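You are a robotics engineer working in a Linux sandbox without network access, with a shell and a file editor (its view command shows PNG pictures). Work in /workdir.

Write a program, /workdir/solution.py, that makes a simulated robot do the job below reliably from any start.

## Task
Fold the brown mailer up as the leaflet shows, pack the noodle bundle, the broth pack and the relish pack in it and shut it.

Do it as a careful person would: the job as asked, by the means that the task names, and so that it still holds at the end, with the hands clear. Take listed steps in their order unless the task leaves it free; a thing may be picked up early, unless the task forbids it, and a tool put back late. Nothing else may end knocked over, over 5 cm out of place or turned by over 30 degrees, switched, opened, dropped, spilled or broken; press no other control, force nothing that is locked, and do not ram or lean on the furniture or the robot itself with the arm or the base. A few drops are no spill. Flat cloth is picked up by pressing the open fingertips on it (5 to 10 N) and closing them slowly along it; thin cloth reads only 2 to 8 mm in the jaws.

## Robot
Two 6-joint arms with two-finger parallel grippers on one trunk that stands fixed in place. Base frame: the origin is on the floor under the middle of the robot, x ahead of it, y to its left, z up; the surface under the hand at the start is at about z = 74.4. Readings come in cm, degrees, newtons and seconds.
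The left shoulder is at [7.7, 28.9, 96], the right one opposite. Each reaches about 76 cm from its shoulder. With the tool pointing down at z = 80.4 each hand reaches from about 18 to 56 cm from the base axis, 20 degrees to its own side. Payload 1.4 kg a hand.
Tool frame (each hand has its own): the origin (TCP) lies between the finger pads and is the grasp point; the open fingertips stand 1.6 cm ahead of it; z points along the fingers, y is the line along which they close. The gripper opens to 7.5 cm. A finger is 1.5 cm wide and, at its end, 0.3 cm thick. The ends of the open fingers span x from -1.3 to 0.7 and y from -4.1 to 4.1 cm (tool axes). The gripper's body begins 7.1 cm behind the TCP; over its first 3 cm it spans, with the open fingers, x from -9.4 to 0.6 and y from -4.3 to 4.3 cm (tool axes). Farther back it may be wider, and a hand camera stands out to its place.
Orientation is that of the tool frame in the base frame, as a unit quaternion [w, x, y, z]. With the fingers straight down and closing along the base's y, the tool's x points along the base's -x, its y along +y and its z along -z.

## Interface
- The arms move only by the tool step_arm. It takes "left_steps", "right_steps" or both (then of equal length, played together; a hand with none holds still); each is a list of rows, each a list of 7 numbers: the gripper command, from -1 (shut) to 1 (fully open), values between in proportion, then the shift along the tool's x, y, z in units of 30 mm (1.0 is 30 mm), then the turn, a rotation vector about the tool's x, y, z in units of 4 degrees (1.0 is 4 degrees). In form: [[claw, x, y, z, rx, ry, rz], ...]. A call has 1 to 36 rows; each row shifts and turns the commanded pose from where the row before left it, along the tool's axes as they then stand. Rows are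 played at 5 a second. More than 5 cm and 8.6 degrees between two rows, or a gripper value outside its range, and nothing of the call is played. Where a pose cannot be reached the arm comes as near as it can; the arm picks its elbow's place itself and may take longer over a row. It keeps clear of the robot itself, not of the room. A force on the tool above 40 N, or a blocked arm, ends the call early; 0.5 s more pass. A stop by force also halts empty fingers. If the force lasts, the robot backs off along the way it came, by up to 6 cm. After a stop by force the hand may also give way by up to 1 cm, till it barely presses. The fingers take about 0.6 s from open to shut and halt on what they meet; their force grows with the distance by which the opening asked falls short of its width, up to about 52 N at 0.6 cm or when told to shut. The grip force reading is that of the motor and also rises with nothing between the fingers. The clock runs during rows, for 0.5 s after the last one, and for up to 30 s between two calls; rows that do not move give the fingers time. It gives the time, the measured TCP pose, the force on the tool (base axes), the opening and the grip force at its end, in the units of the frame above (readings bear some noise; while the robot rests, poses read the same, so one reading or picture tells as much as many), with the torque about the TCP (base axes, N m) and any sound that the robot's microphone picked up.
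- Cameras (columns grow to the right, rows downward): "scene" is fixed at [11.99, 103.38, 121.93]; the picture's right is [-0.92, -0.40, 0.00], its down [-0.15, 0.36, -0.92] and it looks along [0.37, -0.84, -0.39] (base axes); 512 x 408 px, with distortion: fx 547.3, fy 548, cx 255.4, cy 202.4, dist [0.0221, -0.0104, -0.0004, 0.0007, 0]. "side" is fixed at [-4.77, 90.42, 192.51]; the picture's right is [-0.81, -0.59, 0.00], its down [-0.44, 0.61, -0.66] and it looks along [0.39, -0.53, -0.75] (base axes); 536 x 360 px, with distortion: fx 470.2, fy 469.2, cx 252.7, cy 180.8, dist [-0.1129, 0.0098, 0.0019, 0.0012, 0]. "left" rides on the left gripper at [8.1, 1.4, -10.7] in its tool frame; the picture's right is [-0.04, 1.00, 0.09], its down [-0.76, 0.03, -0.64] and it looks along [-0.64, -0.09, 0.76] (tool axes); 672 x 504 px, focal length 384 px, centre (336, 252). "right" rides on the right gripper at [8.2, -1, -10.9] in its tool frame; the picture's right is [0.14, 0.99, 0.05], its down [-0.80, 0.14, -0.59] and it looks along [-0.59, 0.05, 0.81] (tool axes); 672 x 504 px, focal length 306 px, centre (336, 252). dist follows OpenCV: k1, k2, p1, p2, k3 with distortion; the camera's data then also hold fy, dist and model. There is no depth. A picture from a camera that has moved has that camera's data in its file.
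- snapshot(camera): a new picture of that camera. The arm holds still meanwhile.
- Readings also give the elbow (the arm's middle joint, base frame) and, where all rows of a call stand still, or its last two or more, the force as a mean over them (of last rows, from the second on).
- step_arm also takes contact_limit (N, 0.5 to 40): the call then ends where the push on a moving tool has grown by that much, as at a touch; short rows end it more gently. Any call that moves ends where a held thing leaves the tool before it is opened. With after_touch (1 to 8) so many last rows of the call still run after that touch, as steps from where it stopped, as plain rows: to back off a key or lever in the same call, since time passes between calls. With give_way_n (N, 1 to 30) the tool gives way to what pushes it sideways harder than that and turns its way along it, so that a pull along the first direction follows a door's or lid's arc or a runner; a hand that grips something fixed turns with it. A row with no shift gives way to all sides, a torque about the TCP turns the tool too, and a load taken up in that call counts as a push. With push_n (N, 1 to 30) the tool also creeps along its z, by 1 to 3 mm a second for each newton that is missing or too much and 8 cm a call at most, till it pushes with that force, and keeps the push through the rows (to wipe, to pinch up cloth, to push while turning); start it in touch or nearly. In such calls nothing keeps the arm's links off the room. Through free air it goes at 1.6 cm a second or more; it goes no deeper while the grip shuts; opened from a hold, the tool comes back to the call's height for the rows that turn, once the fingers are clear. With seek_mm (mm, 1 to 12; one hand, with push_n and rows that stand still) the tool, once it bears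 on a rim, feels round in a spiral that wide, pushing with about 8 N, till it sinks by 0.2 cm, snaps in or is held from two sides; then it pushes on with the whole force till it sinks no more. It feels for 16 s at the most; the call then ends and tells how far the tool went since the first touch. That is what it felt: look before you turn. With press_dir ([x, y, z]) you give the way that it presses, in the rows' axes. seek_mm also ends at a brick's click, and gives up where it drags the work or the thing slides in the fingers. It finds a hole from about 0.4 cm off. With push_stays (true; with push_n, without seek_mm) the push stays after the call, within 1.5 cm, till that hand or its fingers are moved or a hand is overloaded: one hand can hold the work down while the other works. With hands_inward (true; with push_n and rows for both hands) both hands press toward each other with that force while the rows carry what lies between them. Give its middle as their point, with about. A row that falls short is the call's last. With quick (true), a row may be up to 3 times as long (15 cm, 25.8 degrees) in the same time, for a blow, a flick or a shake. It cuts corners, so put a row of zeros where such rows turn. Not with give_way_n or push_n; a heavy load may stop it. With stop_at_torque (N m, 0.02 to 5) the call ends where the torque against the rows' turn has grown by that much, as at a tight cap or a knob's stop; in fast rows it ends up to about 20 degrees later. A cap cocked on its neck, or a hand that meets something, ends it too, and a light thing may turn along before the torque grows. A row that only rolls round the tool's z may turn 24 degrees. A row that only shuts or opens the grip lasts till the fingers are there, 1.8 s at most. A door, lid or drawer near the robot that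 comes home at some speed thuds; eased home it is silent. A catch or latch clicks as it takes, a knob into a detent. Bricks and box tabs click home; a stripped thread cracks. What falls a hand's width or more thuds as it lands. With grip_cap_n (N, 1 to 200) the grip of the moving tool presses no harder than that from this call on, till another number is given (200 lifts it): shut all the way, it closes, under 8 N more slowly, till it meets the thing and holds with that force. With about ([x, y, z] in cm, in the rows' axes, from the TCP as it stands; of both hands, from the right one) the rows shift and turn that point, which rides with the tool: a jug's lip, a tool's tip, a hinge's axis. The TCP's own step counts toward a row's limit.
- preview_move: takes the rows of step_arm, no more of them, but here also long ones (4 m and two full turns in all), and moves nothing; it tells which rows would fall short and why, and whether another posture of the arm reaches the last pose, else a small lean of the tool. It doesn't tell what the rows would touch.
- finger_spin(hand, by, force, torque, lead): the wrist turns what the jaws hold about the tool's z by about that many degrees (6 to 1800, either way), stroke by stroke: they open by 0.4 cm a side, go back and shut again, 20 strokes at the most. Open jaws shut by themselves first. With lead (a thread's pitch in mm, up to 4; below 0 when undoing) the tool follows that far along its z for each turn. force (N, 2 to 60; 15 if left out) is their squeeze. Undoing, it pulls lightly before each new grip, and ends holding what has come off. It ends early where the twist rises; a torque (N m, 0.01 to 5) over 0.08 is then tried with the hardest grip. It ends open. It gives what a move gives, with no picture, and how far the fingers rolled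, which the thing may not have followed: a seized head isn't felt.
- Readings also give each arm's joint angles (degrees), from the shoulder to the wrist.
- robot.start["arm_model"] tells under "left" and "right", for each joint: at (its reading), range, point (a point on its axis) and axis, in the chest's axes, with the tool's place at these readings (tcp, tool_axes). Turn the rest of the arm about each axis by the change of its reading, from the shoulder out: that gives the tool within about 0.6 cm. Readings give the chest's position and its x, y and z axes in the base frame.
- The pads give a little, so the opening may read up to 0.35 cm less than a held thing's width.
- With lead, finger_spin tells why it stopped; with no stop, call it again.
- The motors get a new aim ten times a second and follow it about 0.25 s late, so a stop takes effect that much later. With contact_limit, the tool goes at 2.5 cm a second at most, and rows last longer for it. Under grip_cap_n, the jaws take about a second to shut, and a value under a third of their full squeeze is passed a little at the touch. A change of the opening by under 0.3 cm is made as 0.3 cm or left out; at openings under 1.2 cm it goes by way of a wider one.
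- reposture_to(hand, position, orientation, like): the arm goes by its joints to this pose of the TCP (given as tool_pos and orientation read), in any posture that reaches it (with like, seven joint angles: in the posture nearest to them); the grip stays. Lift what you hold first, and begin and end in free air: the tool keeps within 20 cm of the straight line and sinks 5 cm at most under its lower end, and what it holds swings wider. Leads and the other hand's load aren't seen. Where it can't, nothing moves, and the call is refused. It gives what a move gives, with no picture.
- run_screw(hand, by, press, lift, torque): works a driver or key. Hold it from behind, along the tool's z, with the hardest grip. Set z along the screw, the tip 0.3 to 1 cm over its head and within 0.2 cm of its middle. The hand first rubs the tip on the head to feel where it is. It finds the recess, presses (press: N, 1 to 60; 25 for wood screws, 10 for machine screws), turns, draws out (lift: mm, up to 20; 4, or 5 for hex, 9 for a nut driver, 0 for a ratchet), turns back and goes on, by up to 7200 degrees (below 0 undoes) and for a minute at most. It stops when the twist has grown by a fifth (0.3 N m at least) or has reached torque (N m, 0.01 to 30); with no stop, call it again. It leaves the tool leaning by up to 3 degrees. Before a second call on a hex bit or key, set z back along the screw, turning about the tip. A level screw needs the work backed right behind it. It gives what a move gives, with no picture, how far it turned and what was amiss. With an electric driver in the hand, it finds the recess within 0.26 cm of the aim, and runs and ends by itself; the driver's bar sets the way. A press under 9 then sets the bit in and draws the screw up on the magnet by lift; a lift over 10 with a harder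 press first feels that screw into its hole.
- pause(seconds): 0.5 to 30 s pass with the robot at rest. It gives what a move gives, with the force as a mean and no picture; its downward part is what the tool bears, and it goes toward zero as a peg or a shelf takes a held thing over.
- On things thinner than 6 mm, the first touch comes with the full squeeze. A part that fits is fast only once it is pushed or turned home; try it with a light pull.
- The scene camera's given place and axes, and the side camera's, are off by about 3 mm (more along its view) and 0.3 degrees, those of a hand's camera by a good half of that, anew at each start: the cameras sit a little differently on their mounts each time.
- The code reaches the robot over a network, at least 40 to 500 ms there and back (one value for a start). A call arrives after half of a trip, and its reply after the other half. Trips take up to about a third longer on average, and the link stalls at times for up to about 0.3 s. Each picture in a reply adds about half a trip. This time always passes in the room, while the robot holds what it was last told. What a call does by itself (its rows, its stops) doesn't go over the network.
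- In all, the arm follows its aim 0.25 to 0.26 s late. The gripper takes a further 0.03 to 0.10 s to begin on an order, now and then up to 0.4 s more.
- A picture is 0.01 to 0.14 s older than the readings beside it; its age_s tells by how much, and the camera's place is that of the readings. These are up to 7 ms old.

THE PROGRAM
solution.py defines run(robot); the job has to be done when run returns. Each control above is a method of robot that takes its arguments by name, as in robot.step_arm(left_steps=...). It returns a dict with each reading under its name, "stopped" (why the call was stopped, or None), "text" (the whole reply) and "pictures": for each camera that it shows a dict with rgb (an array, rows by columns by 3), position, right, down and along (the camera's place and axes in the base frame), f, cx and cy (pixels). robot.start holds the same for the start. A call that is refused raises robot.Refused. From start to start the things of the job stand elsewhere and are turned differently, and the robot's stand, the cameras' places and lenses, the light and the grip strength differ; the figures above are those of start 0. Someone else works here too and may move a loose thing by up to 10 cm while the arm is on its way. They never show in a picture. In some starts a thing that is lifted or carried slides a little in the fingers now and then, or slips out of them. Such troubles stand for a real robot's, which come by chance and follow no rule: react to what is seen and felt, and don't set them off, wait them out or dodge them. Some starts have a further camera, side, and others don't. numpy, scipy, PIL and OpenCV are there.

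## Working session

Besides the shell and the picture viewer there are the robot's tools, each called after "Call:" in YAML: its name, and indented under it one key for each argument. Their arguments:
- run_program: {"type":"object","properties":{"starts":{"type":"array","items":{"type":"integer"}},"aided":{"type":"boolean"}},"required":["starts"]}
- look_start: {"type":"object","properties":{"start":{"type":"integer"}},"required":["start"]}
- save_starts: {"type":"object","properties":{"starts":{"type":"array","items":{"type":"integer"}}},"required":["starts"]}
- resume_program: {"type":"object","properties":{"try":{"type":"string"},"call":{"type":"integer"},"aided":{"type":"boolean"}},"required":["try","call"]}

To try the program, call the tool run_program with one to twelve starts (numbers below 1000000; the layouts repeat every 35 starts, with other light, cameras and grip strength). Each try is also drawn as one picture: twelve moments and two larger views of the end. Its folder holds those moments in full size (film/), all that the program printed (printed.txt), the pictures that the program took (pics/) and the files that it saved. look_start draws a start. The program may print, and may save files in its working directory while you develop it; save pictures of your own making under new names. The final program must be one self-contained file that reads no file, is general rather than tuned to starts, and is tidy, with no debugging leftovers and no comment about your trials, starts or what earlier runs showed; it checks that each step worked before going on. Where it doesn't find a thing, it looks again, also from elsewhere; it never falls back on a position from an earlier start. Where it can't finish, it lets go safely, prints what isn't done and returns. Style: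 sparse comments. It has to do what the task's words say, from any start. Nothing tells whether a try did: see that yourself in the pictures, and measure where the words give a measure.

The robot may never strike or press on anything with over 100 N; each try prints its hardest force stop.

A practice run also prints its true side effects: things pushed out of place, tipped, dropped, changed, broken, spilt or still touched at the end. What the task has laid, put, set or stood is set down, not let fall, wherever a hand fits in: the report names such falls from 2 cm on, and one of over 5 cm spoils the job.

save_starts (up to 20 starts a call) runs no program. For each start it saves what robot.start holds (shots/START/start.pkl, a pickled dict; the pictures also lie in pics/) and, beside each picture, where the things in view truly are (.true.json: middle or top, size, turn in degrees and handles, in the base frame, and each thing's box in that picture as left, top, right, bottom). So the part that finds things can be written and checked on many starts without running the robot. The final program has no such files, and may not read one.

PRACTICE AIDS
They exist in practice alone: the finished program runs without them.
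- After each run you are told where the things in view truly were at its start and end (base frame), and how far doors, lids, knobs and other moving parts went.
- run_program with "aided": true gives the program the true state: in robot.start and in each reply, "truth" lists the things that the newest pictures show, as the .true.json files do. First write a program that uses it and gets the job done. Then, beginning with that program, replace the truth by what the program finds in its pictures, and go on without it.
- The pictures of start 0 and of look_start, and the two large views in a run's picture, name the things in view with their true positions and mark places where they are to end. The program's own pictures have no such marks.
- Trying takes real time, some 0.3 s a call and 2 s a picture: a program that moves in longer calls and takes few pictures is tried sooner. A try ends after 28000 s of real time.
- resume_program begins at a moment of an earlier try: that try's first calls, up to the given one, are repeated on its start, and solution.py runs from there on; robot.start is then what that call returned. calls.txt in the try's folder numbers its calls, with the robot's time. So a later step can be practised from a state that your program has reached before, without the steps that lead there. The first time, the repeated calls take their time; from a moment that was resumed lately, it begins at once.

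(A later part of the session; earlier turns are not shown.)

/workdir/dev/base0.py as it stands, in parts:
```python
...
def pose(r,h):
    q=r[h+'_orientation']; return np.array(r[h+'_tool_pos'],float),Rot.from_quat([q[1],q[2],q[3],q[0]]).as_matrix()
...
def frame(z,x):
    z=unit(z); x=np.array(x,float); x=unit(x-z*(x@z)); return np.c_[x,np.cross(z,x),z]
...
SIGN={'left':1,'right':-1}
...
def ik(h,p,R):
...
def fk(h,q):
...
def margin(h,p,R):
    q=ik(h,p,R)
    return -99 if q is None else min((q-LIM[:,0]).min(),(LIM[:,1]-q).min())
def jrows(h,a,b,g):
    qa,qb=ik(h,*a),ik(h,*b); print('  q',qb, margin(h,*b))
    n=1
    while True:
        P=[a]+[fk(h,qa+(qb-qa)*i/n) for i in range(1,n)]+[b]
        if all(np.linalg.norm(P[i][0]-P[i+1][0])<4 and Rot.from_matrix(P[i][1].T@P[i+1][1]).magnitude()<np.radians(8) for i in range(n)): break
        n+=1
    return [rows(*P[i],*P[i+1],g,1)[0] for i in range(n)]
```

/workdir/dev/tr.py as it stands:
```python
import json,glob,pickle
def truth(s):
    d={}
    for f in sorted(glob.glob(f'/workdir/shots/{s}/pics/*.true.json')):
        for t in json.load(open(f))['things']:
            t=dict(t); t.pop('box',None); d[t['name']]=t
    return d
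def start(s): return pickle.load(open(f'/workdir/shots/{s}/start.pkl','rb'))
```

View /tmp/a.png

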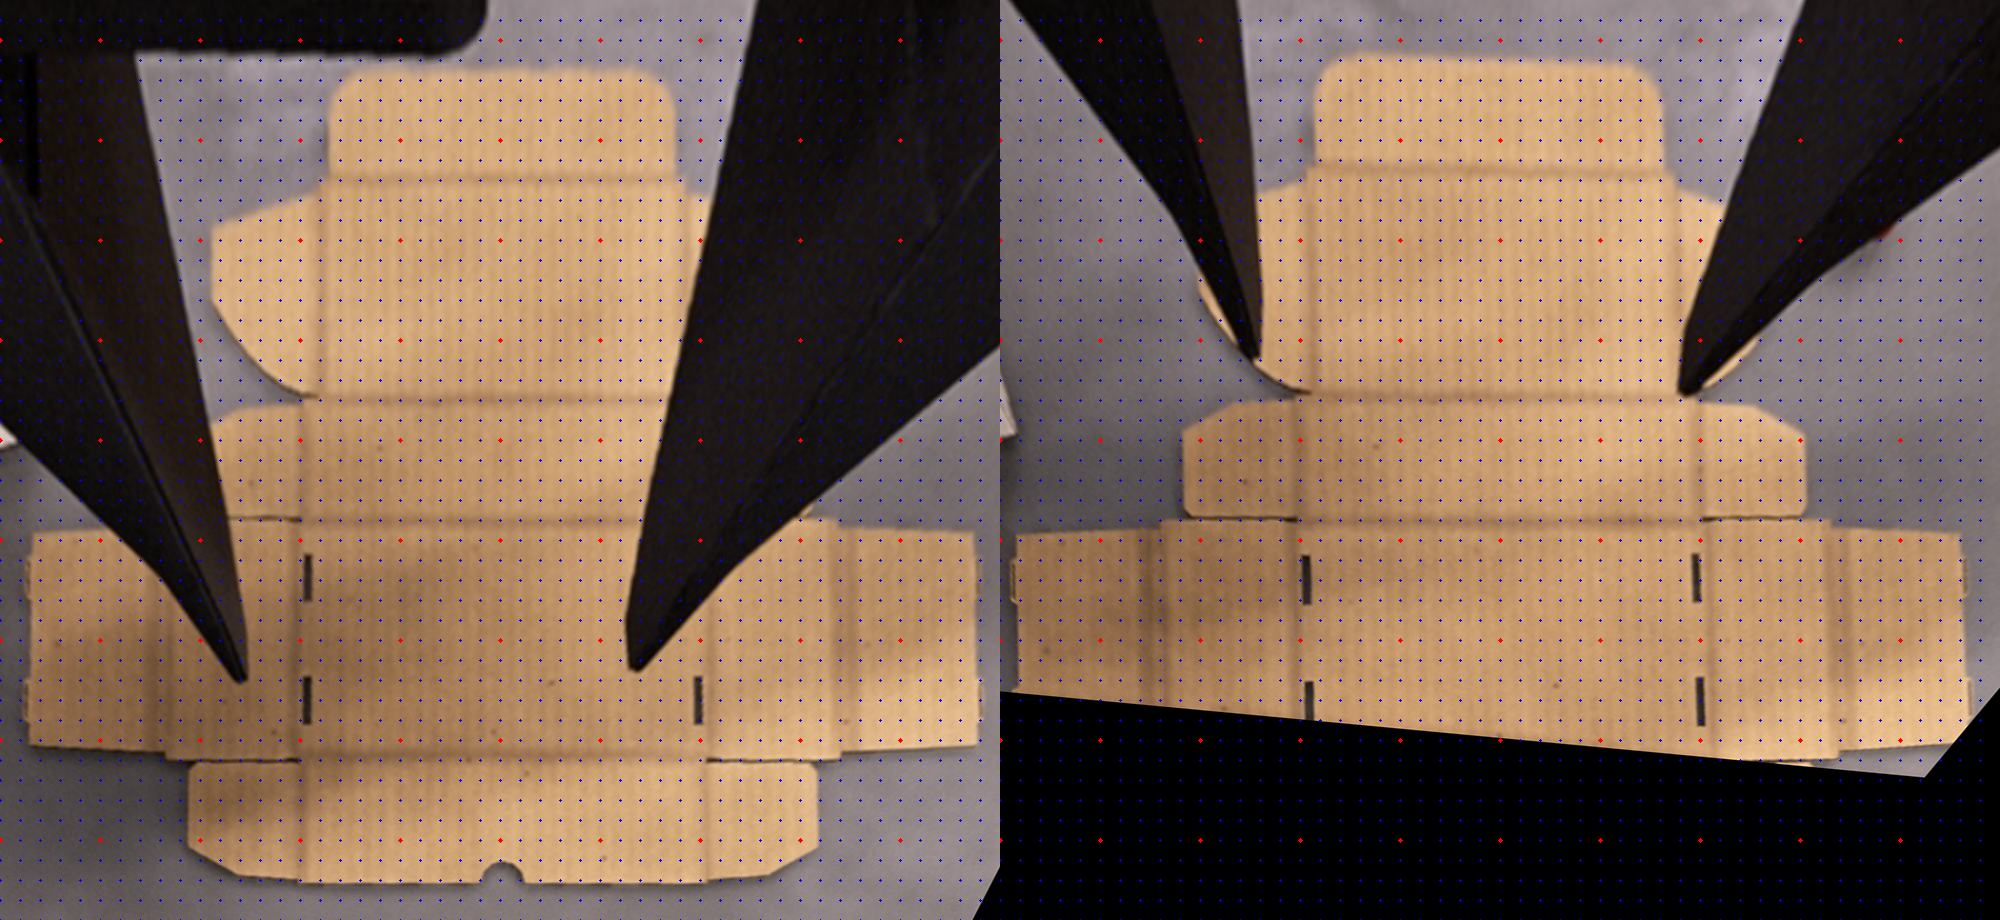

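```bash
cd /workdir/dev; cat > flat.py <<'E'
from base0 import *
from tr import *
from scipy.ndimage import map_coordinates
from scipy.optimize import least_squares
HALF=np.array([(1.05,-12.15),(10.1,-12.15),(10.15,-11.95),(13.3,-11.75),(15.6,-10.3),(15.6,-6.5),(15.3,-6.1),(15.3,-5.9),(16.65,-5.9),(16.7,-5.6),(23.5,-5.2),(23.5,-4.2),(23.5,4.2),(23.5,5.2),(16.7,5.6),(16.65,5.9),(15.3,5.9),(15.3,6.1),(15.6,6.5),(15.6,10.3),(13.3,11.75),(10.15,11.95),(10.2,12.5),(11.5,13.2),(13,14.9),(14.6,17.3),(14.6,21.1),(9.3,23),(9.2,23.7),(8.8,23.8),(8.7,27.6),(8.1,28.9),(6.7,29.5)])
def samples(H,step=.5):
    P=[];N=[];I=[]
    for s in (1,-1):
        Q=np.vstack([H,[0,H[-1,1]]])
        for i,(a,b) in enumerate(zip(Q[:-1],Q[1:])):
            L=np.linalg.norm(b-a)
            if L<.9: continue
            for t in np.linspace(.3/L,1-.3/L,max(2,int(L/step))):
                p=a+t*(b-a)
                if p[0]>23.3 and 1.6<abs(p[1])<4.4: continue
                P.append([s*p[0],p[1],.15]);N.append([s*(b-a)[1]/L,-(b-a)[0]/L,0]);I.append((i,t))
    return np.array(P),np.array(N),np.array(I)
def cam(c): 
    R=np.c_[c['right'],c['down'],c['along']]; u,_,v=np.linalg.svd(R); return np.array(c['position'],float),u@v
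def proj(c,p,R,P):
    X=(P-p)@R; return X[:,:2]/np.maximum(X[:,2:],1e-3)*c['f']+[c['cx']-.5,c['cy']-.5]
def fit(c,p,R,H=HALF,ranges=(45,30,20,12,8,5,3,3)):
    im=cv2.GaussianBlur(c['rgb'].astype('f4'),(0,0),.8)
    P0,N,I=samples(H)
    for k,rg in enumerate(ranges):
        P=P0.copy()
        U=proj(c,p,R,P); T=proj(c,p,R,P+.05*np.cross([0,0,1],N))-U; T/=np.linalg.norm(T,axis=1,keepdims=True)+1e-9
        n=np.c_[T[:,1],-T[:,0]]; n*=np.sign(((proj(c,p,R,P+.05*N)-U)*n).sum(1))[:,None]
        t=np.arange(-rg-5,rg+5.01,.5); G=U[:,None]+t[None,:,None]*n[:,None]
        S=cv2.remap(im,G[...,0].astype('f4'),G[...,1].astype('f4'),cv2.INTER_LINEAR,borderValue=0)
        br=np.log((S[...,0]+8)/(S[...,2]+8)); d=S[...,0]-S[...,2]; lum=S.mean(2)
        g=(d[:,9:-11]-d[:,11:-9]); ok=(br[:,:-20]-br[:,20:]>.2)&(lum[:,20:]>.3*lum[:,:-20])&(lum[:,20:]>35)
        sc=g*ok*(1-.5*np.abs(t[10:-10])/rg); j=sc.argmax(1); a=np.arange(len(j)); good=(sc[a,j]>3)&(j>0)&(j<g.shape[1]-1)&(((P-p)@R)[:,2]>3)
        j=np.clip(j,1,g.shape[1]-2); den=g[a,j-1]-2*g[a,j]+g[a,j+1]
        off=t[10:-10][j]+.5*np.clip(.5*(g[a,j-1]-g[a,j+1])/np.minimum(den,-1e-3),-1,1); E=U+off[:,None]*n
        if good.sum()<30: return None
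        def res(x): return np.r_[((proj(c,p+x[:3],Rot.from_rotvec(x[3:]).as_matrix()@R,P[good])-E[good])*n[good]).sum(1),x[:3]*(rg if k<3 else .1)]
        o=least_squares(res,np.zeros(6),loss='cauchy',f_scale=rg/6); x=o.x
        p=p+x[:3];R=Rot.from_rotvec(x[3:]).as_matrix()@R
    ray=np.c_[(E-[c['cx']-.5,c['cy']-.5])/c['f'],np.ones(len(E))]@R.T; W=p+ray*((.15-p[2])/ray[:,2:])
    return dict(p=p,R=R,rms=np.median(np.abs(o.fun)),n=good.sum(),W=W[good],I=I[good],N=N[good],d=((W-P)*N).sum(1)[good],J=o.jac,E=E[good])
def boxpose(d):
    m=d['brown mailer']; a=np.radians(m['yaw']); c=np.array(m['centre'],float)
    Z={'left inner wall':(-20.41,0),'right inner wall':(20.41,0),'left wall top':(-16.99,0),'right wall top':(16.99,0),'left outer wall':(-13.5,0),'right outer wall':(13.5,0),'front wall':(0,-9.03),'back wall':(0,9.07),'left front ear':(-12.62,-8.92),'right front ear':(12.62,-8.92),'left back ear':(-12.62,8.92),'right back ear':(12.62,8.92)}
    A=[0j];B=[complex(*c[:2])]
    for k,v in Z.items():
        if 'brown mailer '+k in d: A.append(complex(*v));B.append(complex(*d['brown mailer '+k]['centre'][:2]))
    A=np.array(A);B=np.array(B)
    if len(A)>2:
        a=np.angle(((B-B.mean())*np.conj(A-A.mean())).sum()); z=B.mean()-A.mean()*np.exp(1j*a); c[:2]=z.real,z.imag
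    c[2]=(c[2]+sum(m['foot_top_z']))/3
    return c,Rot.from_rotvec([0,0,a]).as_matrix()
if __name__=='__main__':
    F=[]
    for s in range(35):
        st=start(s); b,B=boxpose(truth(s))
        for h in SIGN:
            c=st['pictures'][h]; p,R=cam(c); o=fit(c,B.T@(p-b),B.T@R)
            if o and o['n']>120:
                dR=B@o['R']@R.T; t=pose(st,h)[0]
                if s<12: print(s,h,o['n'],round(o['rms'],2),'dtcp',b+B@o['p']+dR@(t-p)-t,'drot',np.degrees(Rot.from_matrix(dR).as_rotvec()))
                if o['rms']<.8: F.append((c,o))
    H=HALF.copy()
    for it in range(6):
        I=np.vstack([o['I'] for c,o in F]); d=np.hstack([o['d'] for c,o in F]); N=np.vstack([o['N']*np.c_[np.sign(o['W'][:,0]),np.ones((o['n'],2))] for c,o in F])[:,:2]
        i=I[:,0].astype(int); t=I[:,1:]
        def res(x):
            D=x.reshape(-1,2); D=np.vstack([D,[0,D[-1,1]]]); return np.r_[((D[i]*(1-t)+D[i+1]*t)*N).sum(1)-d,x*.5]
        H=H+least_squares(res,np.zeros(H.size),loss='soft_l1',f_scale=.05).x.reshape(-1,2)
        F=[(c,fit(c,o['p'],o['R'],H,(4,4,4,3,3))) for c,o in F]; print(len(F),np.mean([o['rms'] for c,o in F]))
    print(H.round(2).tolist()); np.save('H.npy',H)
E
time python3 flat.py
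```

```text
0 left 234 0.37 dtcp [0.25 0.96 0.02] drot [ 3.29  2.1  -6.4 ]
0 right 199 0.36 dtcp [ 0.29 -0.52 -0.44] drot [-2.73 -0.05  2.37]
1 left 172 0.41 dtcp [ 0.18  0.62 -0.35] drot [ 0.93  2.13 -3.2 ]
1 right 134 0.35 dtcp [ 0.11 -0.58  0.02] drot [-3.46  1.01  1.55]
2 left 169 0.29 dtcp [ 0.09  0.29 -0.45] drot [-0.51 -0.66 -2.11]
3 left 231 0.43 dtcp [-0.46 -0.44  0.05] drot [-1.08 -0.66  3.51]
3 right 237 0.34 dtcp [ 0.06 -0.31 -0.5 ] drot [-0.05  0.03 -0.02]
4 left 197 0.37 dtcp [-0.57  0.01  0.15] drot [-3.15 -4.25  4.99]
4 right 218 0.36 dtcp [-0.11 -0.   -0.41] drot [ 1.5  -0.53  0.27]
5 left 170 0.4 dtcp [ 0.05  1.16 -0.03] drot [1.69 2.59 0.11]
5 right 160 0.31 dtcp [-0.38  0.18  0.56] drot [-0.04 -0.29  1.27]
6 left 228 0.32 dtcp [-0.4  -0.02 -0.31] drot [ 0.88 -0.84  0.14]
6 right 206 0.4 dtcp [ 0.18 -0.1  -0.3 ] drot [0.46 2.33 0.53]
7 left 238 0.33 dtcp [ 0.83  0.58 -0.36] drot [3.24 2.94 1.4 ]
7 right 242 0.34 dtcp [-0.63  0.38  0.13] drot [ 0.81 -3.34  1.67]
8 left 236 0.32 dtcp [ 0.31  0.64 -0.12] drot [0.99 1.18 0.05]
9 left 263 0.37 dtcp [-0.02  0.32  0.18] drot [ 1.11 -0.21 -1.73]
9 right 241 0.32 dtcp [ 0.46 -0.28 -0.4 ] drot [-0.46  0.54 -2.05]
10 left 260 0.31 dtcp [-0.05 -0.23 -0.38] drot [ 1.47 -1.21 -0.41]
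10 right 237 0.23 dtcp [-0.22  0.06 -0.25] drot [ 0.33 -1.    1.22]
11 left 229 0.28 dtcp [0.3  1.09 0.04] drot [ 1.86  1.56 -2.13]
11 right 163 0.27 dtcp [-0.53  0.6   0.71] drot [ 1.34 -0.63 -0.19]
63 0.15982811279826833
63 0.11709627550965514
63 0.10392286950550951
63 0.10011310173895552
63 0.0995600802520144
63 0.09790534042284167
[[1.05, -12.18], [10.1, -12.18], [10.15, -11.98], [13.01, -11.78], [15.52, -10.37], [15.52, -6.5], [15.3, -6.1], [15.3, -6.0], [16.65, -6.04], [16.7, -5.63], [23.46, -5.32], [23.46, -4.11], [23.46, 4.28], [23.44, 5.4], [16.71, 5.71], [16.65, 6.11], [15.3, 6.1], [15.3, 6.1], [15.51, 6.5], [15.52, 10.46], [12.99, 11.87], [10.16, 12.04], [10.13, 12.67], [11.44, 13.29], [12.98, 14.8], [14.62, 17.28], [14.62, 21.17], [9.32, 23.06], [9.2, 23.7], [8.77, 23.8], [8.75, 27.62], [8.11, 28.8], [6.94, 29.4]]
real	0m18.735s
user	0m23.119s
sys	0m0.672s
```

```bash
cd /workdir; cat dev/base0.py > solution.py; cat >> solution.py <<'E'
def run(robot):
    r=robot.start
    T={t['name']:t for t in r['truth']}; c=np.array(T['brown mailer']['centre'])
    cmd={h:pose(r,h) for h in SIGN}
    log=[]
    def go(h,p,R,g=-1):
        p=np.array(p,float); rr=jrows(h,cmd[h],(p,R),g)+[[g,0,0,0,0,0,0]]
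        for i in range(0,len(rr),36): r=robot.step_arm(**{h+'_steps':rr[i:i+36]})
        cmd[h]=(p,R)
        return r
    rng=np.random.default_rng(0)
    park=lambda h: go(h,[30,32*SIGN[h],92],frame([0,0,-1],[-1,0,0]))
    park('right')
    for h,s in SIGN.items():
        P=[]
        while len(P)<30:
            a=rng.uniform(0.3,4.2)*s; x=np.array([np.cos(a),np.sin(a),0])
            z=np.r_[rng.uniform(-.7,.7,2),-1]; R=frame(z,x)
            p=c+np.r_[rng.uniform(-12,8),rng.uniform(-12,12),rng.uniform(9,18)]+4*x
            if margin(h,p,R)>10 and z@x>-.3: P.append((ik(h,p,R)[5],p,R))
        P.sort(key=lambda v:v[0]+rng.uniform(-40,40))
        for _,p,R in P:
            q0=ik(h,*cmd[h]); r=go(h,p,R); log.append((r,h,robot.snapshot(camera=h)['pictures'][h],q0,ik(h,p,R)))
        park(h)
    pickle.dump(log,open('log.pkl','wb'))
E
sed -i "s/; print('  q',qb, margin(h,\*b))//" solution.py dev/base0.py
```

```text
(no output)
```

Call:
run_program:
  starts: [0,4,7]
  aided: true

```text
start 0: the program ran to its end; ended at 170 s after 123 calls; force stops 0; side effects: none; picture: runs/008_start0/film.png
truly, at the start (base frame, cm): brown mailer middle [43.9, 5.0, 74.6], turned -100.0 degrees; noodle bundle middle [34.5, -29.9, 75.2], turned 96.0 degrees; brown mailer inside top [44.3, 4.9, 74.7], turned -100.0 degrees; broth pack middle [27.3, 27.5, 75.2], turned 77.0 degrees; relish pack middle [64.7, -17.4, 75.3], turned 162.0 degrees; brown mailer front wall middle [35.0, 6.5, 74.6], turned to 0.0 degrees (shut 90.0, open 0.0); brown mailer right inner wall middle [40.6, -15.2, 74.6], turned to 0.0 degrees (shut 90.0, open 0.0); brown mailer left front ear middle [37.2, 18.9, 74.6], turned to -0.0 degrees (shut 90.0, open 0.0); brown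 mailer right wall top middle [41.1, -11.8, 74.6], turned to 0.0 degrees (shut 90.0, open 0.0); brown mailer right outer wall middle [41.7, -8.3, 74.6], turned to -0.0 degrees (shut 90.0, open 0.0); brown mailer right front ear middle [33.1, -6.0, 74.6], turned to -0.0 degrees (shut 90.0, open 0.0); brown mailer left outer wall middle [46.2, 18.3, 74.6], turned to -0.0 degrees (shut 90.0, open 0.0); brown mailer left wall top middle [46.8, 21.7, 74.6], turned to 0.0 degrees (shut 90.0, open 0.0); brown mailer right back ear middle [50.6, -9.0, 74.6], turned to 0.0 degrees (shut 90.0, open 0.0); brown mailer left inner wall middle [47.3, 25.1, 74.6], turned to 0.0 degrees (shut 90.0, open 0.0); brown mailer back wall middle [52.9, 3.5, 74.6], turned to -0.0 degrees (shut 90.0, open 0.0)
truly, at the end (base frame, cm): brown mailer middle [43.9, 5.0, 74.6], turned -100.0 degrees; noodle bundle middle [34.5, -29.9, 75.2], turned 96.0 degrees; brown mailer inside top [44.3, 4.9, 74.7], turned -100.0 degrees; broth pack middle [27.3, 27.5, 75.2], turned 77.0 degrees; relish pack middle [64.7, -17.4, 75.3], turned 162.0 degrees; brown mailer left front ear middle [37.2, 18.9, 74.6], turned to -0.0 degrees (shut 90.0, open 0.0); brown mailer left inner wall middle [47.3, 25.1, 74.6], turned to 0.0 degrees (shut 90.0, open 0.0); brown mailer left wall top middle [46.8, 21.7, 74.6], turned to 0.0 degrees (shut 90.0, open 0.0); brown mailer right inner wall middle [40.6, -15.2, 74.6], turned to 0.0 degrees (shut 90.0, open 0.0); brown mailer left outer wall middle [46.2, 18.3, 74.6], turned to -0.0 degrees (shut 90.0, open 0.0); brown mailer right wall top middle [41.1, -11.8, 74.6], turned to 0.0 degrees (shut 90.0, open 0.0); brown mailer front wall middle [35.0, 6.5, 74.6],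 turned to 0.0 degrees (shut 90.0, open 0.0); brown mailer right front ear middle [33.1, -6.0, 74.6], turned to -0.0 degrees (shut 90.0, open 0.0); brown mailer right outer wall middle [41.7, -8.3, 74.6], turned to -0.0 degrees (shut 90.0, open 0.0); brown mailer left back ear middle [54.8, 15.9, 74.6], turned to 0.0 degrees (shut 90.0, open 0.0); brown mailer right back ear middle [50.6, -9.0, 74.6], turned to 0.0 degrees (shut 90.0, open 0.0)
truly, parts that move: brown mailer front wall turns from 90 (shut) to 0 (open) degrees: 0 at the start, 0 to 0 on the way, 0 at the end; brown mailer right inner wall turns from 90 (shut) to 0 (open) degrees: 0 at the start, 0 to 0 on the way, 0 at the end; brown mailer left front ear turns from 90 (shut) to 0 (open) degrees: -0 at the start, -0 to -0 on the way, -0 at the end; brown mailer right wall top turns from 90 (shut) to 0 (open) degrees: 0 at the start, 0 to 0 on the way, 0 at the end; brown mailer right outer wall turns from 90 (shut) to 0 (open) degrees: -0 at the start, -0 to -0 on the way, -0 at the end; brown mailer right front ear turns from 90 (shut) to 0 (open) degrees: -0 at the start, -0 to -0 on the way, -0 at the end; brown mailer left outer wall turns from 90 (shut) to 0 (open) degrees: -0 at the start, -0 to -0 on the way, -0 at the end; brown mailer left wall top turns from 90 (shut) to 0 (open) degrees: 0 at the start, 0 to 0 on the way, 0 at the end

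start 4: the program ran to its end; ended at 171 s after 123 calls; force stops 0; side effects: none; picture: runs/008_start4/film.png
truly, at the start (base frame, cm): brown mailer middle [36.4, 11.8, 73.8], turned -81.0 degrees; noodle bundle middle [43.1, 45.4, 74.5], turned -146.0 degrees; brown mailer inside top [36.8, 11.8, 74.0], turned -81.0 degrees; broth pack middle [39.1, -29.0, 74.5], turned -28.0 degrees; relish pack middle [49.7, -12.4, 74.5], turned -91.0 degrees; brown mailer left outer wall middle [34.4, 25.1, 73.8], turned to -0.0 degrees (shut 90.0, open 0.0); brown mailer right front ear middle [29.6, -2.1, 73.8], turned to -0.0 degrees (shut 90.0, open 0.0); brown mailer right inner wall middle [39.6, -8.4, 73.8], turned to 0.0 degrees (shut 90.0, open 0.0); brown mailer right wall top middle [39.0, -5.0, 73.8], turned to 0.0 degrees (shut 90.0, open 0.0); brown mailer right outer wall middle [38.5, -1.6, 73.8], turned to -0.0 degrees (shut 90.0, open 0.0); brown mailer left front ear middle [25.7, 22.9, 73.8], turned to -0.0 degrees (shut 90.0, open 0.0); brown mailer left wall top middle [33.8, 28.6, 73.8], turned to 0.0 degrees (shut 90.0, open 0.0); brown mailer front wall middle [27.5, 10.4, 73.8], turned to 0.0 degrees (shut 90.0, open 0.0); brown mailer left back ear middle [43.3, 25.6, 73.8], turned to 0.0 degrees (shut 90.0, open 0.0); brown mailer back wall middle [45.4, 13.2, 73.8], turned to -0.0 degrees (shut 90.0, open 0.0); brown mailer left inner wall middle [33.3, 31.9, 73.8], turned to 0.0 degrees (shut 90.0, open 0.0)
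truly, at the end (base frame, cm): brown mailer middle [36.4, 11.8, 73.8], turned -81.0 degrees; noodle bundle middle [43.1, 45.4, 74.5], turned -146.0 degrees; brown mailer inside top [36.8, 11.8, 74.0], turned -81.0 degrees; broth pack middle [39.1, -29.0, 74.5], turned -28.0 degrees; relish pack middle [49.7, -12.4, 74.5], turned -91.0 degrees; brown mailer left inner wall middle [33.3, 31.9, 73.8], turned to 0.0 degrees (shut 90.0, open 0.0); brown mailer left wall top middle [33.8, 28.6, 73.8], turned to 0.0 degrees (shut 90.0, open 0.0); brown mailer left outer wall middle [34.4, 25.1, 73.8], turned to -0.0 degrees (shut 90.0, open 0.0); brown mailer left front ear middle [25.7, 22.9, 73.8], turned to -0.0 degrees (shut 90.0, open 0.0); brown mailer left back ear middle [43.3, 25.6, 73.8], turned to 0.0 degrees (shut 90.0, open 0.0); brown mailer front wall middle [27.5, 10.4, 73.8], turned to 0.0 degrees (shut 90.0, open 0.0); brown mailer left lid wing middle [52.5, 25.9, 73.8], turned to 0.0 degrees (shut 90.0, open 0.0); brown mailer back wall middle [45.4, 13.2, 73.8], turned to -0.0 degrees (shut 90.0, open 0.0); brown mailer right inner wall middle [39.6, -8.4, 73.8], turned to 0.0 degrees (shut 90.0, open 0.0); brown mailer right wall top middle [39.0, -5.0, 73.8], turned to 0.0 degrees (shut 90.0, open 0.0); brown mailer right front ear middle [29.6, -2.1, 73.8], turned to -0.0 degrees (shut 90.0, open 0.0)
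truly, parts that move: brown mailer left outer wall turns from 90 (shut) to 0 (open) degrees: -0 at the start, -0 to -0 on the way, -0 at the end; brown mailer right front ear turns from 90 (shut) to 0 (open) degrees: -0 at the start, -0 to -0 on the way, -0 at the end; brown mailer right inner wall turns from 90 (shut) to 0 (open) degrees: 0 at the start, 0 to 0 on the way, 0 at the end; brown mailer right wall top turns from 90 (shut) to 0 (open) degrees: 0 at the start, 0 to 0 on the way, 0 at the end; brown mailer right outer wall turns from 90 (shut) to 0 (open) degrees: -0 at the start, -0 to -0 on the way, -0 at the end; brown mailer left front ear turns from 90 (shut) to 0 (open) degrees: -0 at the start, -0 to -0 on the way, -0 at the end; brown mailer left wall top turns from 90 (shut) to 0 (open) degrees: 0 at the start, 0 to 0 on the way, 0 at the end; brown mailer front wall turns from 90 (shut) to 0 (open) degrees: 0 at the start, 0 to 0 on the way, 0 at the end

start 7: the program ran to its end; ended at 185 s after 123 calls; force stops 0; side effects: none; picture: runs/008_start7/film.png
truly, at the start (base frame, cm): brown mailer middle [38.1, 10.5, 75.0], turned -102.0 degrees; noodle bundle middle [30.3, -18.6, 75.7], turned -50.0 degrees; brown mailer inside top [38.5, 10.4, 75.1], turned -102.0 degrees; broth pack middle [52.0, 48.5, 75.6], turned 17.0 degrees; relish pack middle [38.9, -39.1, 75.6], turned -151.0 degrees; brown mailer right inner wall middle [33.7, -9.5, 75.0], turned to 0.0 degrees (shut 90.0, open 0.0); brown mailer right wall top middle [34.5, -6.1, 75.0], turned to 0.0 degrees (shut 90.0, open 0.0); brown mailer right outer wall middle [35.2, -2.7, 75.0], turned to -0.0 degrees (shut 90.0, open 0.0); brown mailer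 right front ear middle [26.7, 0.0, 75.0], turned to -0.0 degrees (shut 90.0, open 0.0); brown mailer right back ear middle [44.1, -3.8, 75.0], turned to 0.0 degrees (shut 90.0, open 0.0); brown mailer front wall middle [29.3, 12.4, 75.0], turned to 0.0 degrees (shut 90.0, open 0.0); brown mailer left front ear middle [32.1, 24.7, 75.0], turned to -0.0 degrees (shut 90.0, open 0.0); brown mailer left outer wall middle [41.0, 23.6, 75.0], turned to -0.0 degrees (shut 90.0, open 0.0); brown mailer right lid wing middle [53.2, -4.7, 75.0], turned to 0.0 degrees (shut 90.0, open 0.0); brown mailer left wall top middle [41.7, 27.0, 75.0], turned to 0.0 degrees (shut 90.0, open 0.0); brown mailer back wall middle [47.0, 8.5, 75.0], turned to -0.0 degrees (shut 90.0, open 0.0)
truly, at the end (base frame, cm): brown mailer middle [38.1, 10.5, 75.0], turned -102.0 degrees; noodle bundle middle [30.3, -18.6, 75.7], turned -50.0 degrees; brown mailer inside top [38.5, 10.4, 75.1], turned -102.0 degrees; broth pack middle [52.0, 48.5, 75.6], turned 17.0 degrees; relish pack middle [38.9, -39.1, 75.6], turned -151.0 degrees; brown mailer left front ear middle [32.1, 24.7, 75.0], turned to -0.0 degrees (shut 90.0, open 0.0); brown mailer left inner wall middle [42.5, 30.4, 75.0], turned to 0.0 degrees (shut 90.0, open 0.0); brown mailer left wall top middle [41.7, 27.0, 75.0], turned to 0.0 degrees (shut 90.0, open 0.0); brown mailer left outer wall middle [41.0, 23.6, 75.0], turned to -0.0 degrees (shut 90.0, open 0.0); brown mailer front wall middle [29.3, 12.4, 75.0], turned to 0.0 degrees (shut 90.0, open 0.0); brown mailer left back ear middle [49.5, 20.9, 75.0], turned to 0.0 degrees (shut 90.0, open 0.0); brown mailer right inner wall middle [33.7, -9.5, 75.0], turned to 0.0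 degrees (shut 90.0, open 0.0); brown mailer right wall top middle [34.5, -6.1, 75.0], turned to 0.0 degrees (shut 90.0, open 0.0); brown mailer back wall middle [47.0, 8.5, 75.0], turned to -0.0 degrees (shut 90.0, open 0.0); brown mailer right outer wall middle [35.2, -2.7, 75.0], turned to -0.0 degrees (shut 90.0, open 0.0); brown mailer left lid wing middle [58.2, 17.9, 75.0], turned to 0.0 degrees (shut 90.0, open 0.0)
truly, parts that move: brown mailer right inner wall turns from 90 (shut) to 0 (open) degrees: 0 at the start, 0 to 0 on the way, 0 at the end; brown mailer right wall top turns from 90 (shut) to 0 (open) degrees: 0 at the start, 0 to 0 on the way, 0 at the end; brown mailer right outer wall turns from 90 (shut) to 0 (open) degrees: -0 at the start, -0 to -0 on the way, -0 at the end; brown mailer right front ear turns from 90 (shut) to 0 (open) degrees: -0 at the start, -0 to -0 on the way, -0 at the end; brown mailer right back ear turns from 90 (shut) to 0 (open) degrees: 0 at the start, 0 to 0 on the way, 0 at the end; brown mailer front wall turns from 90 (shut) to 0 (open) degrees: 0 at the start, 0 to 0 on the way, 0 at the end; brown mailer left front ear turns from 90 (shut) to 0 (open) degrees: -0 at the start, -0 to -0 on the way, -0 at the end; brown mailer left outer wall turns from 90 (shut) to 0 (open) degrees: -0 at the start, -0 to -0 on the way, -0 at the end
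```

```bash
cd /workdir/dev; cat > err2.py <<'E'
from flat import *
D=pickle.load(open('err.pkl','rb'))
def grav(h,q):
    def U(q):
        p,R=fk(h,q); r=np.radians(q); e=26.4*np.cos(r[1]); w=e+25.22*np.cos(r[1]+r[2]-.24)
        return (1.2*e/2+.9*(e+w)/2+.45*(w+3.7*np.cos(r[1:4].sum()))+.4*(w+7.4*np.cos(r[1:4].sum()))+.7*(p+R@[-4.4,0,-10])[2])*.0981
    return np.array([-(U(q+.01*v)-U(q))/np.radians(.01) for v in np.eye(6)])
G={'off':6,'tp':3,'tr':3,'bp':3,'br':3,'grav':6,'back':6,'gain':6,'sg':6}
def model(h,o,P):
    q=o['q']+P['off']+P['grav']*o['g']+P['back']*np.sign(o['q1']-o['q0'])+P['gain']*(o['q']-[20,30,90,50,90,0])/100+P['sg']*np.tanh(o['g']/.05)
    p,R=fk(h,q); p=p+R@P['tp']; R=R@Rot.from_rotvec(np.radians(P['tr'])).as_matrix()
    b=np.array([6,30*SIGN[h],92]); Rb=Rot.from_rotvec(np.radians(P['br'])).as_matrix()
    return b+Rb@(p-b)+P['bp'],Rb@R
import sys
for use in sys.argv[1:]:
  verbose=use.endswith('!'); use=use.rstrip('!').split(','); print(use)
  for (s,h),O in D.items():
    for o in O: o['g']=grav(h,o['q'])
    def un(x):
        P={k:np.zeros(n) for k,n in G.items()}; i=0
        for k in use: P[k]=x[i:i+G[k]]; i+=G[k]
        return P
    def res(x):
        P=un(x); E=[]
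        for o in O:
            p,R=model(h,o,P); E.append(np.r_[(p-o['t'])*10,np.degrees(Rot.from_matrix(R@o['T'].T).as_rotvec())*4])
        return np.r_[np.ravel(E),x*.1]
    f=least_squares(res,np.zeros(sum(G[k] for k in use)),loss='soft_l1'); E=f.fun[:6*len(O)].reshape(-1,6)
    print(' ',s,h[0],'mm',1.48*np.median(np.abs(E[:,:3]),0),'deg',1.48*np.median(np.abs(E[:,3:]),0)/4,*([f'{k}{v}' for k,v in un(f.x).items() if k in use] if verbose else []))
E
python3 err2.py off off,tp! off,bp,br off,grav off,gain off,back
```

```text
['off']
  0 l mm [3.41 4.22 2.37] deg [0.25 0.27 0.2 ]
  0 r mm [2.73 2.68 1.07] deg [0.34 0.2  0.21]
  4 l mm [3.25 5.39 6.36] deg [0.33 0.41 0.27]
  4 r mm [1.11 1.12 1.33] deg [0.25 0.19 0.19]
  7 l mm [2.68 5.43 4.69] deg [0.38 0.46 0.49]
  7 r mm [5.47 2.25 2.48] deg [0.29 0.31 0.21]
['off', 'tp']
  0 l mm [3.87 2.17 1.84] deg [0.24 0.29 0.21] off[-0.07  2.33 -4.06  5.3   1.6  -6.56] tp[-0.   -0.07  0.58]
  0 r mm [1.84 1.83 0.82] deg [0.32 0.21 0.2 ] off[ 0.46  1.27 -2.01  2.14  2.88 -1.93] tp[-0.25 -0.11  0.39]
  4 l mm [3.33 2.75 2.01] deg [0.24 0.31 0.23] off[ 0.17 -1.91  4.6  -7.08 -0.91  5.54] tp[ 0.46  0.09 -1.35]
  4 r mm [1.03 0.81 1.15] deg [0.24 0.19 0.16] off[-0.08 -0.11  1.46 -1.75 -0.57 -0.42] tp[ 0.08 -0.05 -0.12]
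  7 l mm [3.62 3.3  2.47] deg [0.34 0.43 0.42] off[-0.69  2.04 -3.71  5.47  1.56  0.7 ] tp[-0.48 -0.17  1.18]
  7 r mm [1.77 2.07 1.38] deg [0.41 0.32 0.22] off[ 1.44 -0.69  1.27 -2.92  1.86 -0.34] tp[ 0.46 -0.07 -0.58]
['off', 'bp', 'br']
  0 l mm [1.42 1.36 0.62] deg [0.2  0.33 0.11]
  0 r mm [1.3  1.57 0.72] deg [0.32 0.18 0.17]
  4 l mm [1.76 1.56 1.03] deg [0.14 0.22 0.22]
  4 r mm [0.87 0.71 0.45] deg [0.13 0.16 0.12]
  7 l mm [1.51 1.49 0.86] deg [0.13 0.25 0.28]
  7 r mm [4.13 1.74 1.14] deg [0.15 0.16 0.18]
['off', 'grav']
  0 l mm [2.92 4.09 2.27] deg [0.44 0.17 0.19]
  0 r mm [2.42 2.23 0.92] deg [0.44 0.25 0.21]
  4 l mm [2.02 4.55 1.77] deg [0.59 0.6  0.22]
  4 r mm [1.21 0.93 1.18] deg [0.18 0.18 0.18]
  7 l mm [2.02 4.88 2.87] deg [0.85 0.56 0.48]
  7 r mm [4.13 1.9  0.99] deg [0.46 0.48 0.16]
['off', 'gain']
  0 l mm [1.96 1.63 2.05] deg [0.34 0.17 0.39]
  0 r mm [1.77 1.74 0.95] deg [0.45 0.31 0.22]
  4 l mm [2.59 2.52 2.22] deg [0.46 0.59 0.55]
  4 r mm [0.96 0.83 1.08] deg [0.11 0.18 0.18]
  7 l mm [2.79 3.61 2.48] deg [0.72 0.68 0.44]
  7 r mm [3.   1.38 0.94] deg [0.36 0.51 0.17]
['off', 'back']
  0 l mm [3.32 3.52 2.16] deg [0.24 0.29 0.22]
  0 r mm [2.13 1.67 0.91] deg [0.36 0.21 0.17]
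  4 l mm [3.78 5.77 4.93] deg [0.4  0.47 0.22]
  4 r mm [1.09 1.16 1.49] deg [0.16 0.13 0.18]
  7 l mm [1.71 5.8  4.39] deg [0.5  0.55 0.31]
  7 r mm [4.93 2.02 2.79] deg [0.31 0.25 0.15]
```

```bash
cd /workdir/dev; python3 err2.py off,bp! off,bp,tp,tr! off,bp,tp,tr,grav off,bp,tp,tr,back off,bp,tp,tr,br off,bp,tp,tr,sg | cut -c1-220
```

```text
['off', 'bp']
  0 l mm [1.68 1.37 1.59] deg [0.24 0.27 0.21] off[ 0.16  0.31 -0.68  4.06  1.56 -6.33] bp[ 1.1  -0.45 -0.44]
  0 r mm [1.47 1.7  1.07] deg [0.39 0.2  0.18] off[ 0.56  0.73 -0.08  0.86  2.92 -1.88] bp[0.54 0.36 0.07]
  4 l mm [1.77 1.68 0.92] deg [0.17 0.2  0.21] off[-0.48 -0.43  0.72 -4.81 -0.92  4.94] bp[-1.88  0.38  0.55]
  4 r mm [0.98 0.63 1.27] deg [0.21 0.14 0.17] off[-0.33  0.73  0.32 -1.49 -0.64 -0.65] bp[-0.4  -0.23  0.24]
  7 l mm [1.64 1.76 1.45] deg [0.28 0.21 0.3 ] off[ 0.3   0.39 -0.21  3.75  1.47  1.61] bp[ 1.83 -0.11 -0.68]
  7 r mm [4.17 1.63 1.13] deg [0.13 0.13 0.17] off[ 0.27  0.19 -0.7  -1.91  1.46 -1.43] bp[-1.25 -0.15  0.31]
['off', 'bp', 'tp', 'tr']
  0 l mm [1.24 1.25 1.28] deg [0.24 0.22 0.21] off[ 0.03  0.55 -0.58  3.81  1.5  -3.24] tp[ 0.18  0.19 -0.12] tr[-0.12 -0.23  3.22] bp[ 1.19 -0.51 -0.38]
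  0 r mm [1.02 1.02 0.98] deg [0.19 0.13 0.18] off[ 0.54  0.22  0.45  0.89  2.76 -0.94] tp[-0.13 -0.26  0.14] tr[ 0.31  0.02 -0.92] bp[0.56 0.42 0.05]
  4 l mm [0.45 0.73 0.53] deg [0.16 0.19 0.23] off[-0.47 -0.29  0.77 -4.97 -0.91  2.48] tp[ 0.33 -0.14 -0.43] tr[ 0.05 -0.05 -2.47] bp[-1.61  0.31  0.24]
  4 r mm [0.94 0.62 0.97] deg [0.14 0.12 0.18] off[-0.34  0.77  0.36 -1.53 -0.67 -0.33] tp[ 0.04 -0.05  0.08] tr[ 0.04 -0.11 -0.33] bp[-0.41 -0.22  0.36]
  7 l mm [1.33 1.32 0.61] deg [0.2  0.21 0.23] off[ 0.1  -0.03  0.25  3.63  1.42  0.7 ] tp[-0.38 -0.24  0.32] tr[-0.16  0.19 -0.69] bp[ 1.65 -0.11 -0.36]
  7 r mm [0.77 1.   0.49] deg [0.11 0.11 0.16] off[-0.02  0.35 -0.62 -2.16  1.4  -0.85] tp[ 0.5  -0.09 -0.41] tr[-0.11  0.02 -0.84] bp[-1.28  0.33  0.1 ]
['off', 'bp', 'tp', 'tr', 'grav']
  0 l mm [0.96 0.81 1.29] deg [0.2  0.13 0.23]
  0 r mm [0.69 1.03 0.87] deg [0.12 0.14 0.2 ]
  4 l mm [0.46 0.84 0.36] deg [0.12 0.1  0.2 ]
  4 r mm [0.7  0.58 1.04] deg [0.17 0.06 0.19]
  7 l mm [0.6  0.98 0.85] deg [0.2  0.16 0.25]
  7 r mm [0.83 0.82 0.34] deg [0.08 0.1  0.17]
['off', 'bp', 'tp', 'tr', 'back']
  0 l mm [1.1  0.6  1.43] deg [0.16 0.21 0.23]
  0 r mm [0.5  0.6  1.07] deg [0.22 0.12 0.12]
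  4 l mm [0.64 0.52 0.32] deg [0.14 0.21 0.11]
  4 r mm [0.66 0.44 0.98] deg [0.14 0.1  0.13]
  7 l mm [0.96 0.56 0.7 ] deg [0.25 0.16 0.14]
  7 r mm [0.39 0.47 0.43] deg [0.11 0.09 0.04]
['off', 'bp', 'tp', 'tr', 'br']
  0 l mm [1.13 1.12 0.39] deg [0.15 0.2  0.15]
  0 r mm [1.19 0.61 0.39] deg [0.13 0.13 0.17]
  4 l mm [0.72 0.67 0.25] deg [0.14 0.24 0.24]
  4 r mm [0.81 0.67 0.36] deg [0.08 0.13 0.13]
  7 l mm [1.08 1.11 0.33] deg [0.14 0.28 0.23]
  7 r mm [0.81 0.99 0.22] deg [0.1  0.12 0.16]
['off', 'bp', 'tp', 'tr', 'sg']
  0 l mm [0.78 0.79 1.52] deg [0.19 0.18 0.19]
  0 r mm [0.78 1.12 1.09] deg [0.18 0.12 0.2 ]
  4 l mm [0.53 0.83 0.44] deg [0.11 0.1  0.2 ]
  4 r mm [0.75 0.72 0.99] deg [0.11 0.08 0.18]
  7 l mm [0.53 0.91 0.88] deg [0.2  0.09 0.27]
  7 r mm [0.95 0.93 0.48] deg [0.08 0.09 0.17]
```

```bash
cd /workdir/dev; python3 err2.py off,bp,tp,br,back! | cut -c1-260;  python3 err2.py off,bp,tp,br,back,sg! | sed 's/off.*back/back/'; python3 err2.py off,bp,tp,br,back,grav! | sed 's/off.*back/back/'
```

```text
['off', 'bp', 'tp', 'br', 'back']
  0 l mm [0.93 0.7  0.54] deg [0.14 0.31 0.11] off[ 0.09  0.37 -0.13  3.49  0.84 -6.19] tp[ 0.19  0.03 -0.17] bp[ 1.37 -0.4  -0.4 ] br[ 0.69 -0.56 -0.09] back[-0.14 -0.04 -0.11 -0.12 -0.1  -0.03]
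  0 r mm [0.43 0.56 0.33] deg [0.27 0.18 0.05] off[ 0.34  0.89  0.12  1.    2.26 -1.52] tp[-0.12 -0.19  0.08] bp[ 0.67  0.25 -0.04] br[-0.22 -0.89  0.34] back[-0.13 -0.02 -0.02 -0.08 -0.07 -0.02]
  4 l mm [0.47 0.46 0.22] deg [0.13 0.24 0.07] off[-0.25 -0.41  0.59 -4.75 -1.2   5.02] tp[ 0.32  0.1  -0.42] bp[-1.63  0.37  0.15] br[ 0.32 -0.12  0.25] back[-0.13  0.   -0.05 -0.08 -0.06 -0.04]
  4 r mm [0.4  0.37 0.33] deg [0.15 0.11 0.1 ] off[-0.19  0.99  0.33 -1.52 -1.49 -0.4 ] tp[ 0.07 -0.04  0.03] bp[-0.33 -0.24  0.26] br[-0.35 -0.9  -0.19] back[-0.1  -0.01 -0.   -0.03 -0.07 -0.02]
  7 l mm [0.43 0.36 0.39] deg [0.28 0.17 0.07] off[0.16 0.73 0.06 3.82 0.95 1.69] tp[-0.41 -0.14  0.29] bp[ 1.74  0.03 -0.45] br[ 0.22 -0.91 -0.16] back[-0.18 -0.01 -0.03 -0.13 -0.06 -0.06]
  7 r mm [0.5  0.44 0.19] deg [0.11 0.13 0.06] off[-0.01  0.53 -0.72 -2.17  1.16 -1.63] tp[ 0.51 -0.04 -0.53] bp[-1.26  0.33  0.02] br[-0.08 -0.22 -0.01] back[-0.12 -0.03 -0.06 -0.05 -0.03 -0.01]
['back', 'sg']
  0 l mm [0.45 0.45 0.3 ] deg [0.14 0.11 0.09] back[-0.13 -0.01 -0.02 -0.04 -0.05 -0.05] sg[ 0.    0.57 -0.1   0.28  0.24  2.38]
  0 r mm [0.43 0.38 0.34] deg [0.22 0.18 0.03] back[-0.13 -0.02 -0.01 -0.02 -0.08 -0.02] sg[ 0.    0.52  0.09  0.27  0.04 -1.29]
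  4 l mm [0.36 0.34 0.23] deg [0.09 0.13 0.04] back[-0.13  0.02 -0.02 -0.03 -0.03 -0.04] sg[-0.    0.    0.22  0.2   0.19 -2.82]
  4 r mm [0.43 0.3  0.29] deg [0.11 0.07 0.06] back[-0.1  -0.02 -0.01 -0.01 -0.02 -0.02] sg[-0.    0.66  0.24  0.3   0.18 -0.41]
  7 l mm [0.19 0.24 0.26] deg [0.13 0.1  0.08] back[-0.17  0.   -0.01 -0.03 -0.03 -0.05] sg[ 0.    0.53  0.    0.21  0.14 -4.05]
  7 r mm [0.38 0.35 0.17] deg [0.11 0.1  0.07] back[-0.12 -0.01 -0.03 -0.   -0.02 -0.02] sg[-0.    0.33 -0.27  0.26  0.07 -2.26]
['back', 'grav']
  0 l mm [0.67 0.55 0.37] deg [0.11 0.11 0.1 ] back[-0.11 -0.02  0.    0.02 -0.05 -0.06]
  0 r mm [0.47 0.56 0.28] deg [0.2  0.15 0.06] back[-0.11 -0.04 -0.03 -0.03 -0.05 -0.02]
  4 l mm [0.29 0.32 0.22] deg [0.09 0.08 0.07] back[-0.12 -0.01 -0.02 -0.02 -0.03 -0.04]
  4 r mm [0.52 0.27 0.26] deg [0.05 0.09 0.08] back[-0.09 -0.02  0.01 -0.   -0.02 -0.02]
  7 l mm [0.29 0.37 0.23] deg [0.11 0.09 0.09] back[-0.17 -0.04 -0.01 -0.02 -0.04 -0.07]
  7 r mm [0.38 0.38 0.15] deg [0.1  0.13 0.08] back[-0.11 -0.   -0.01 -0.02 -0.02 -0.02]
```

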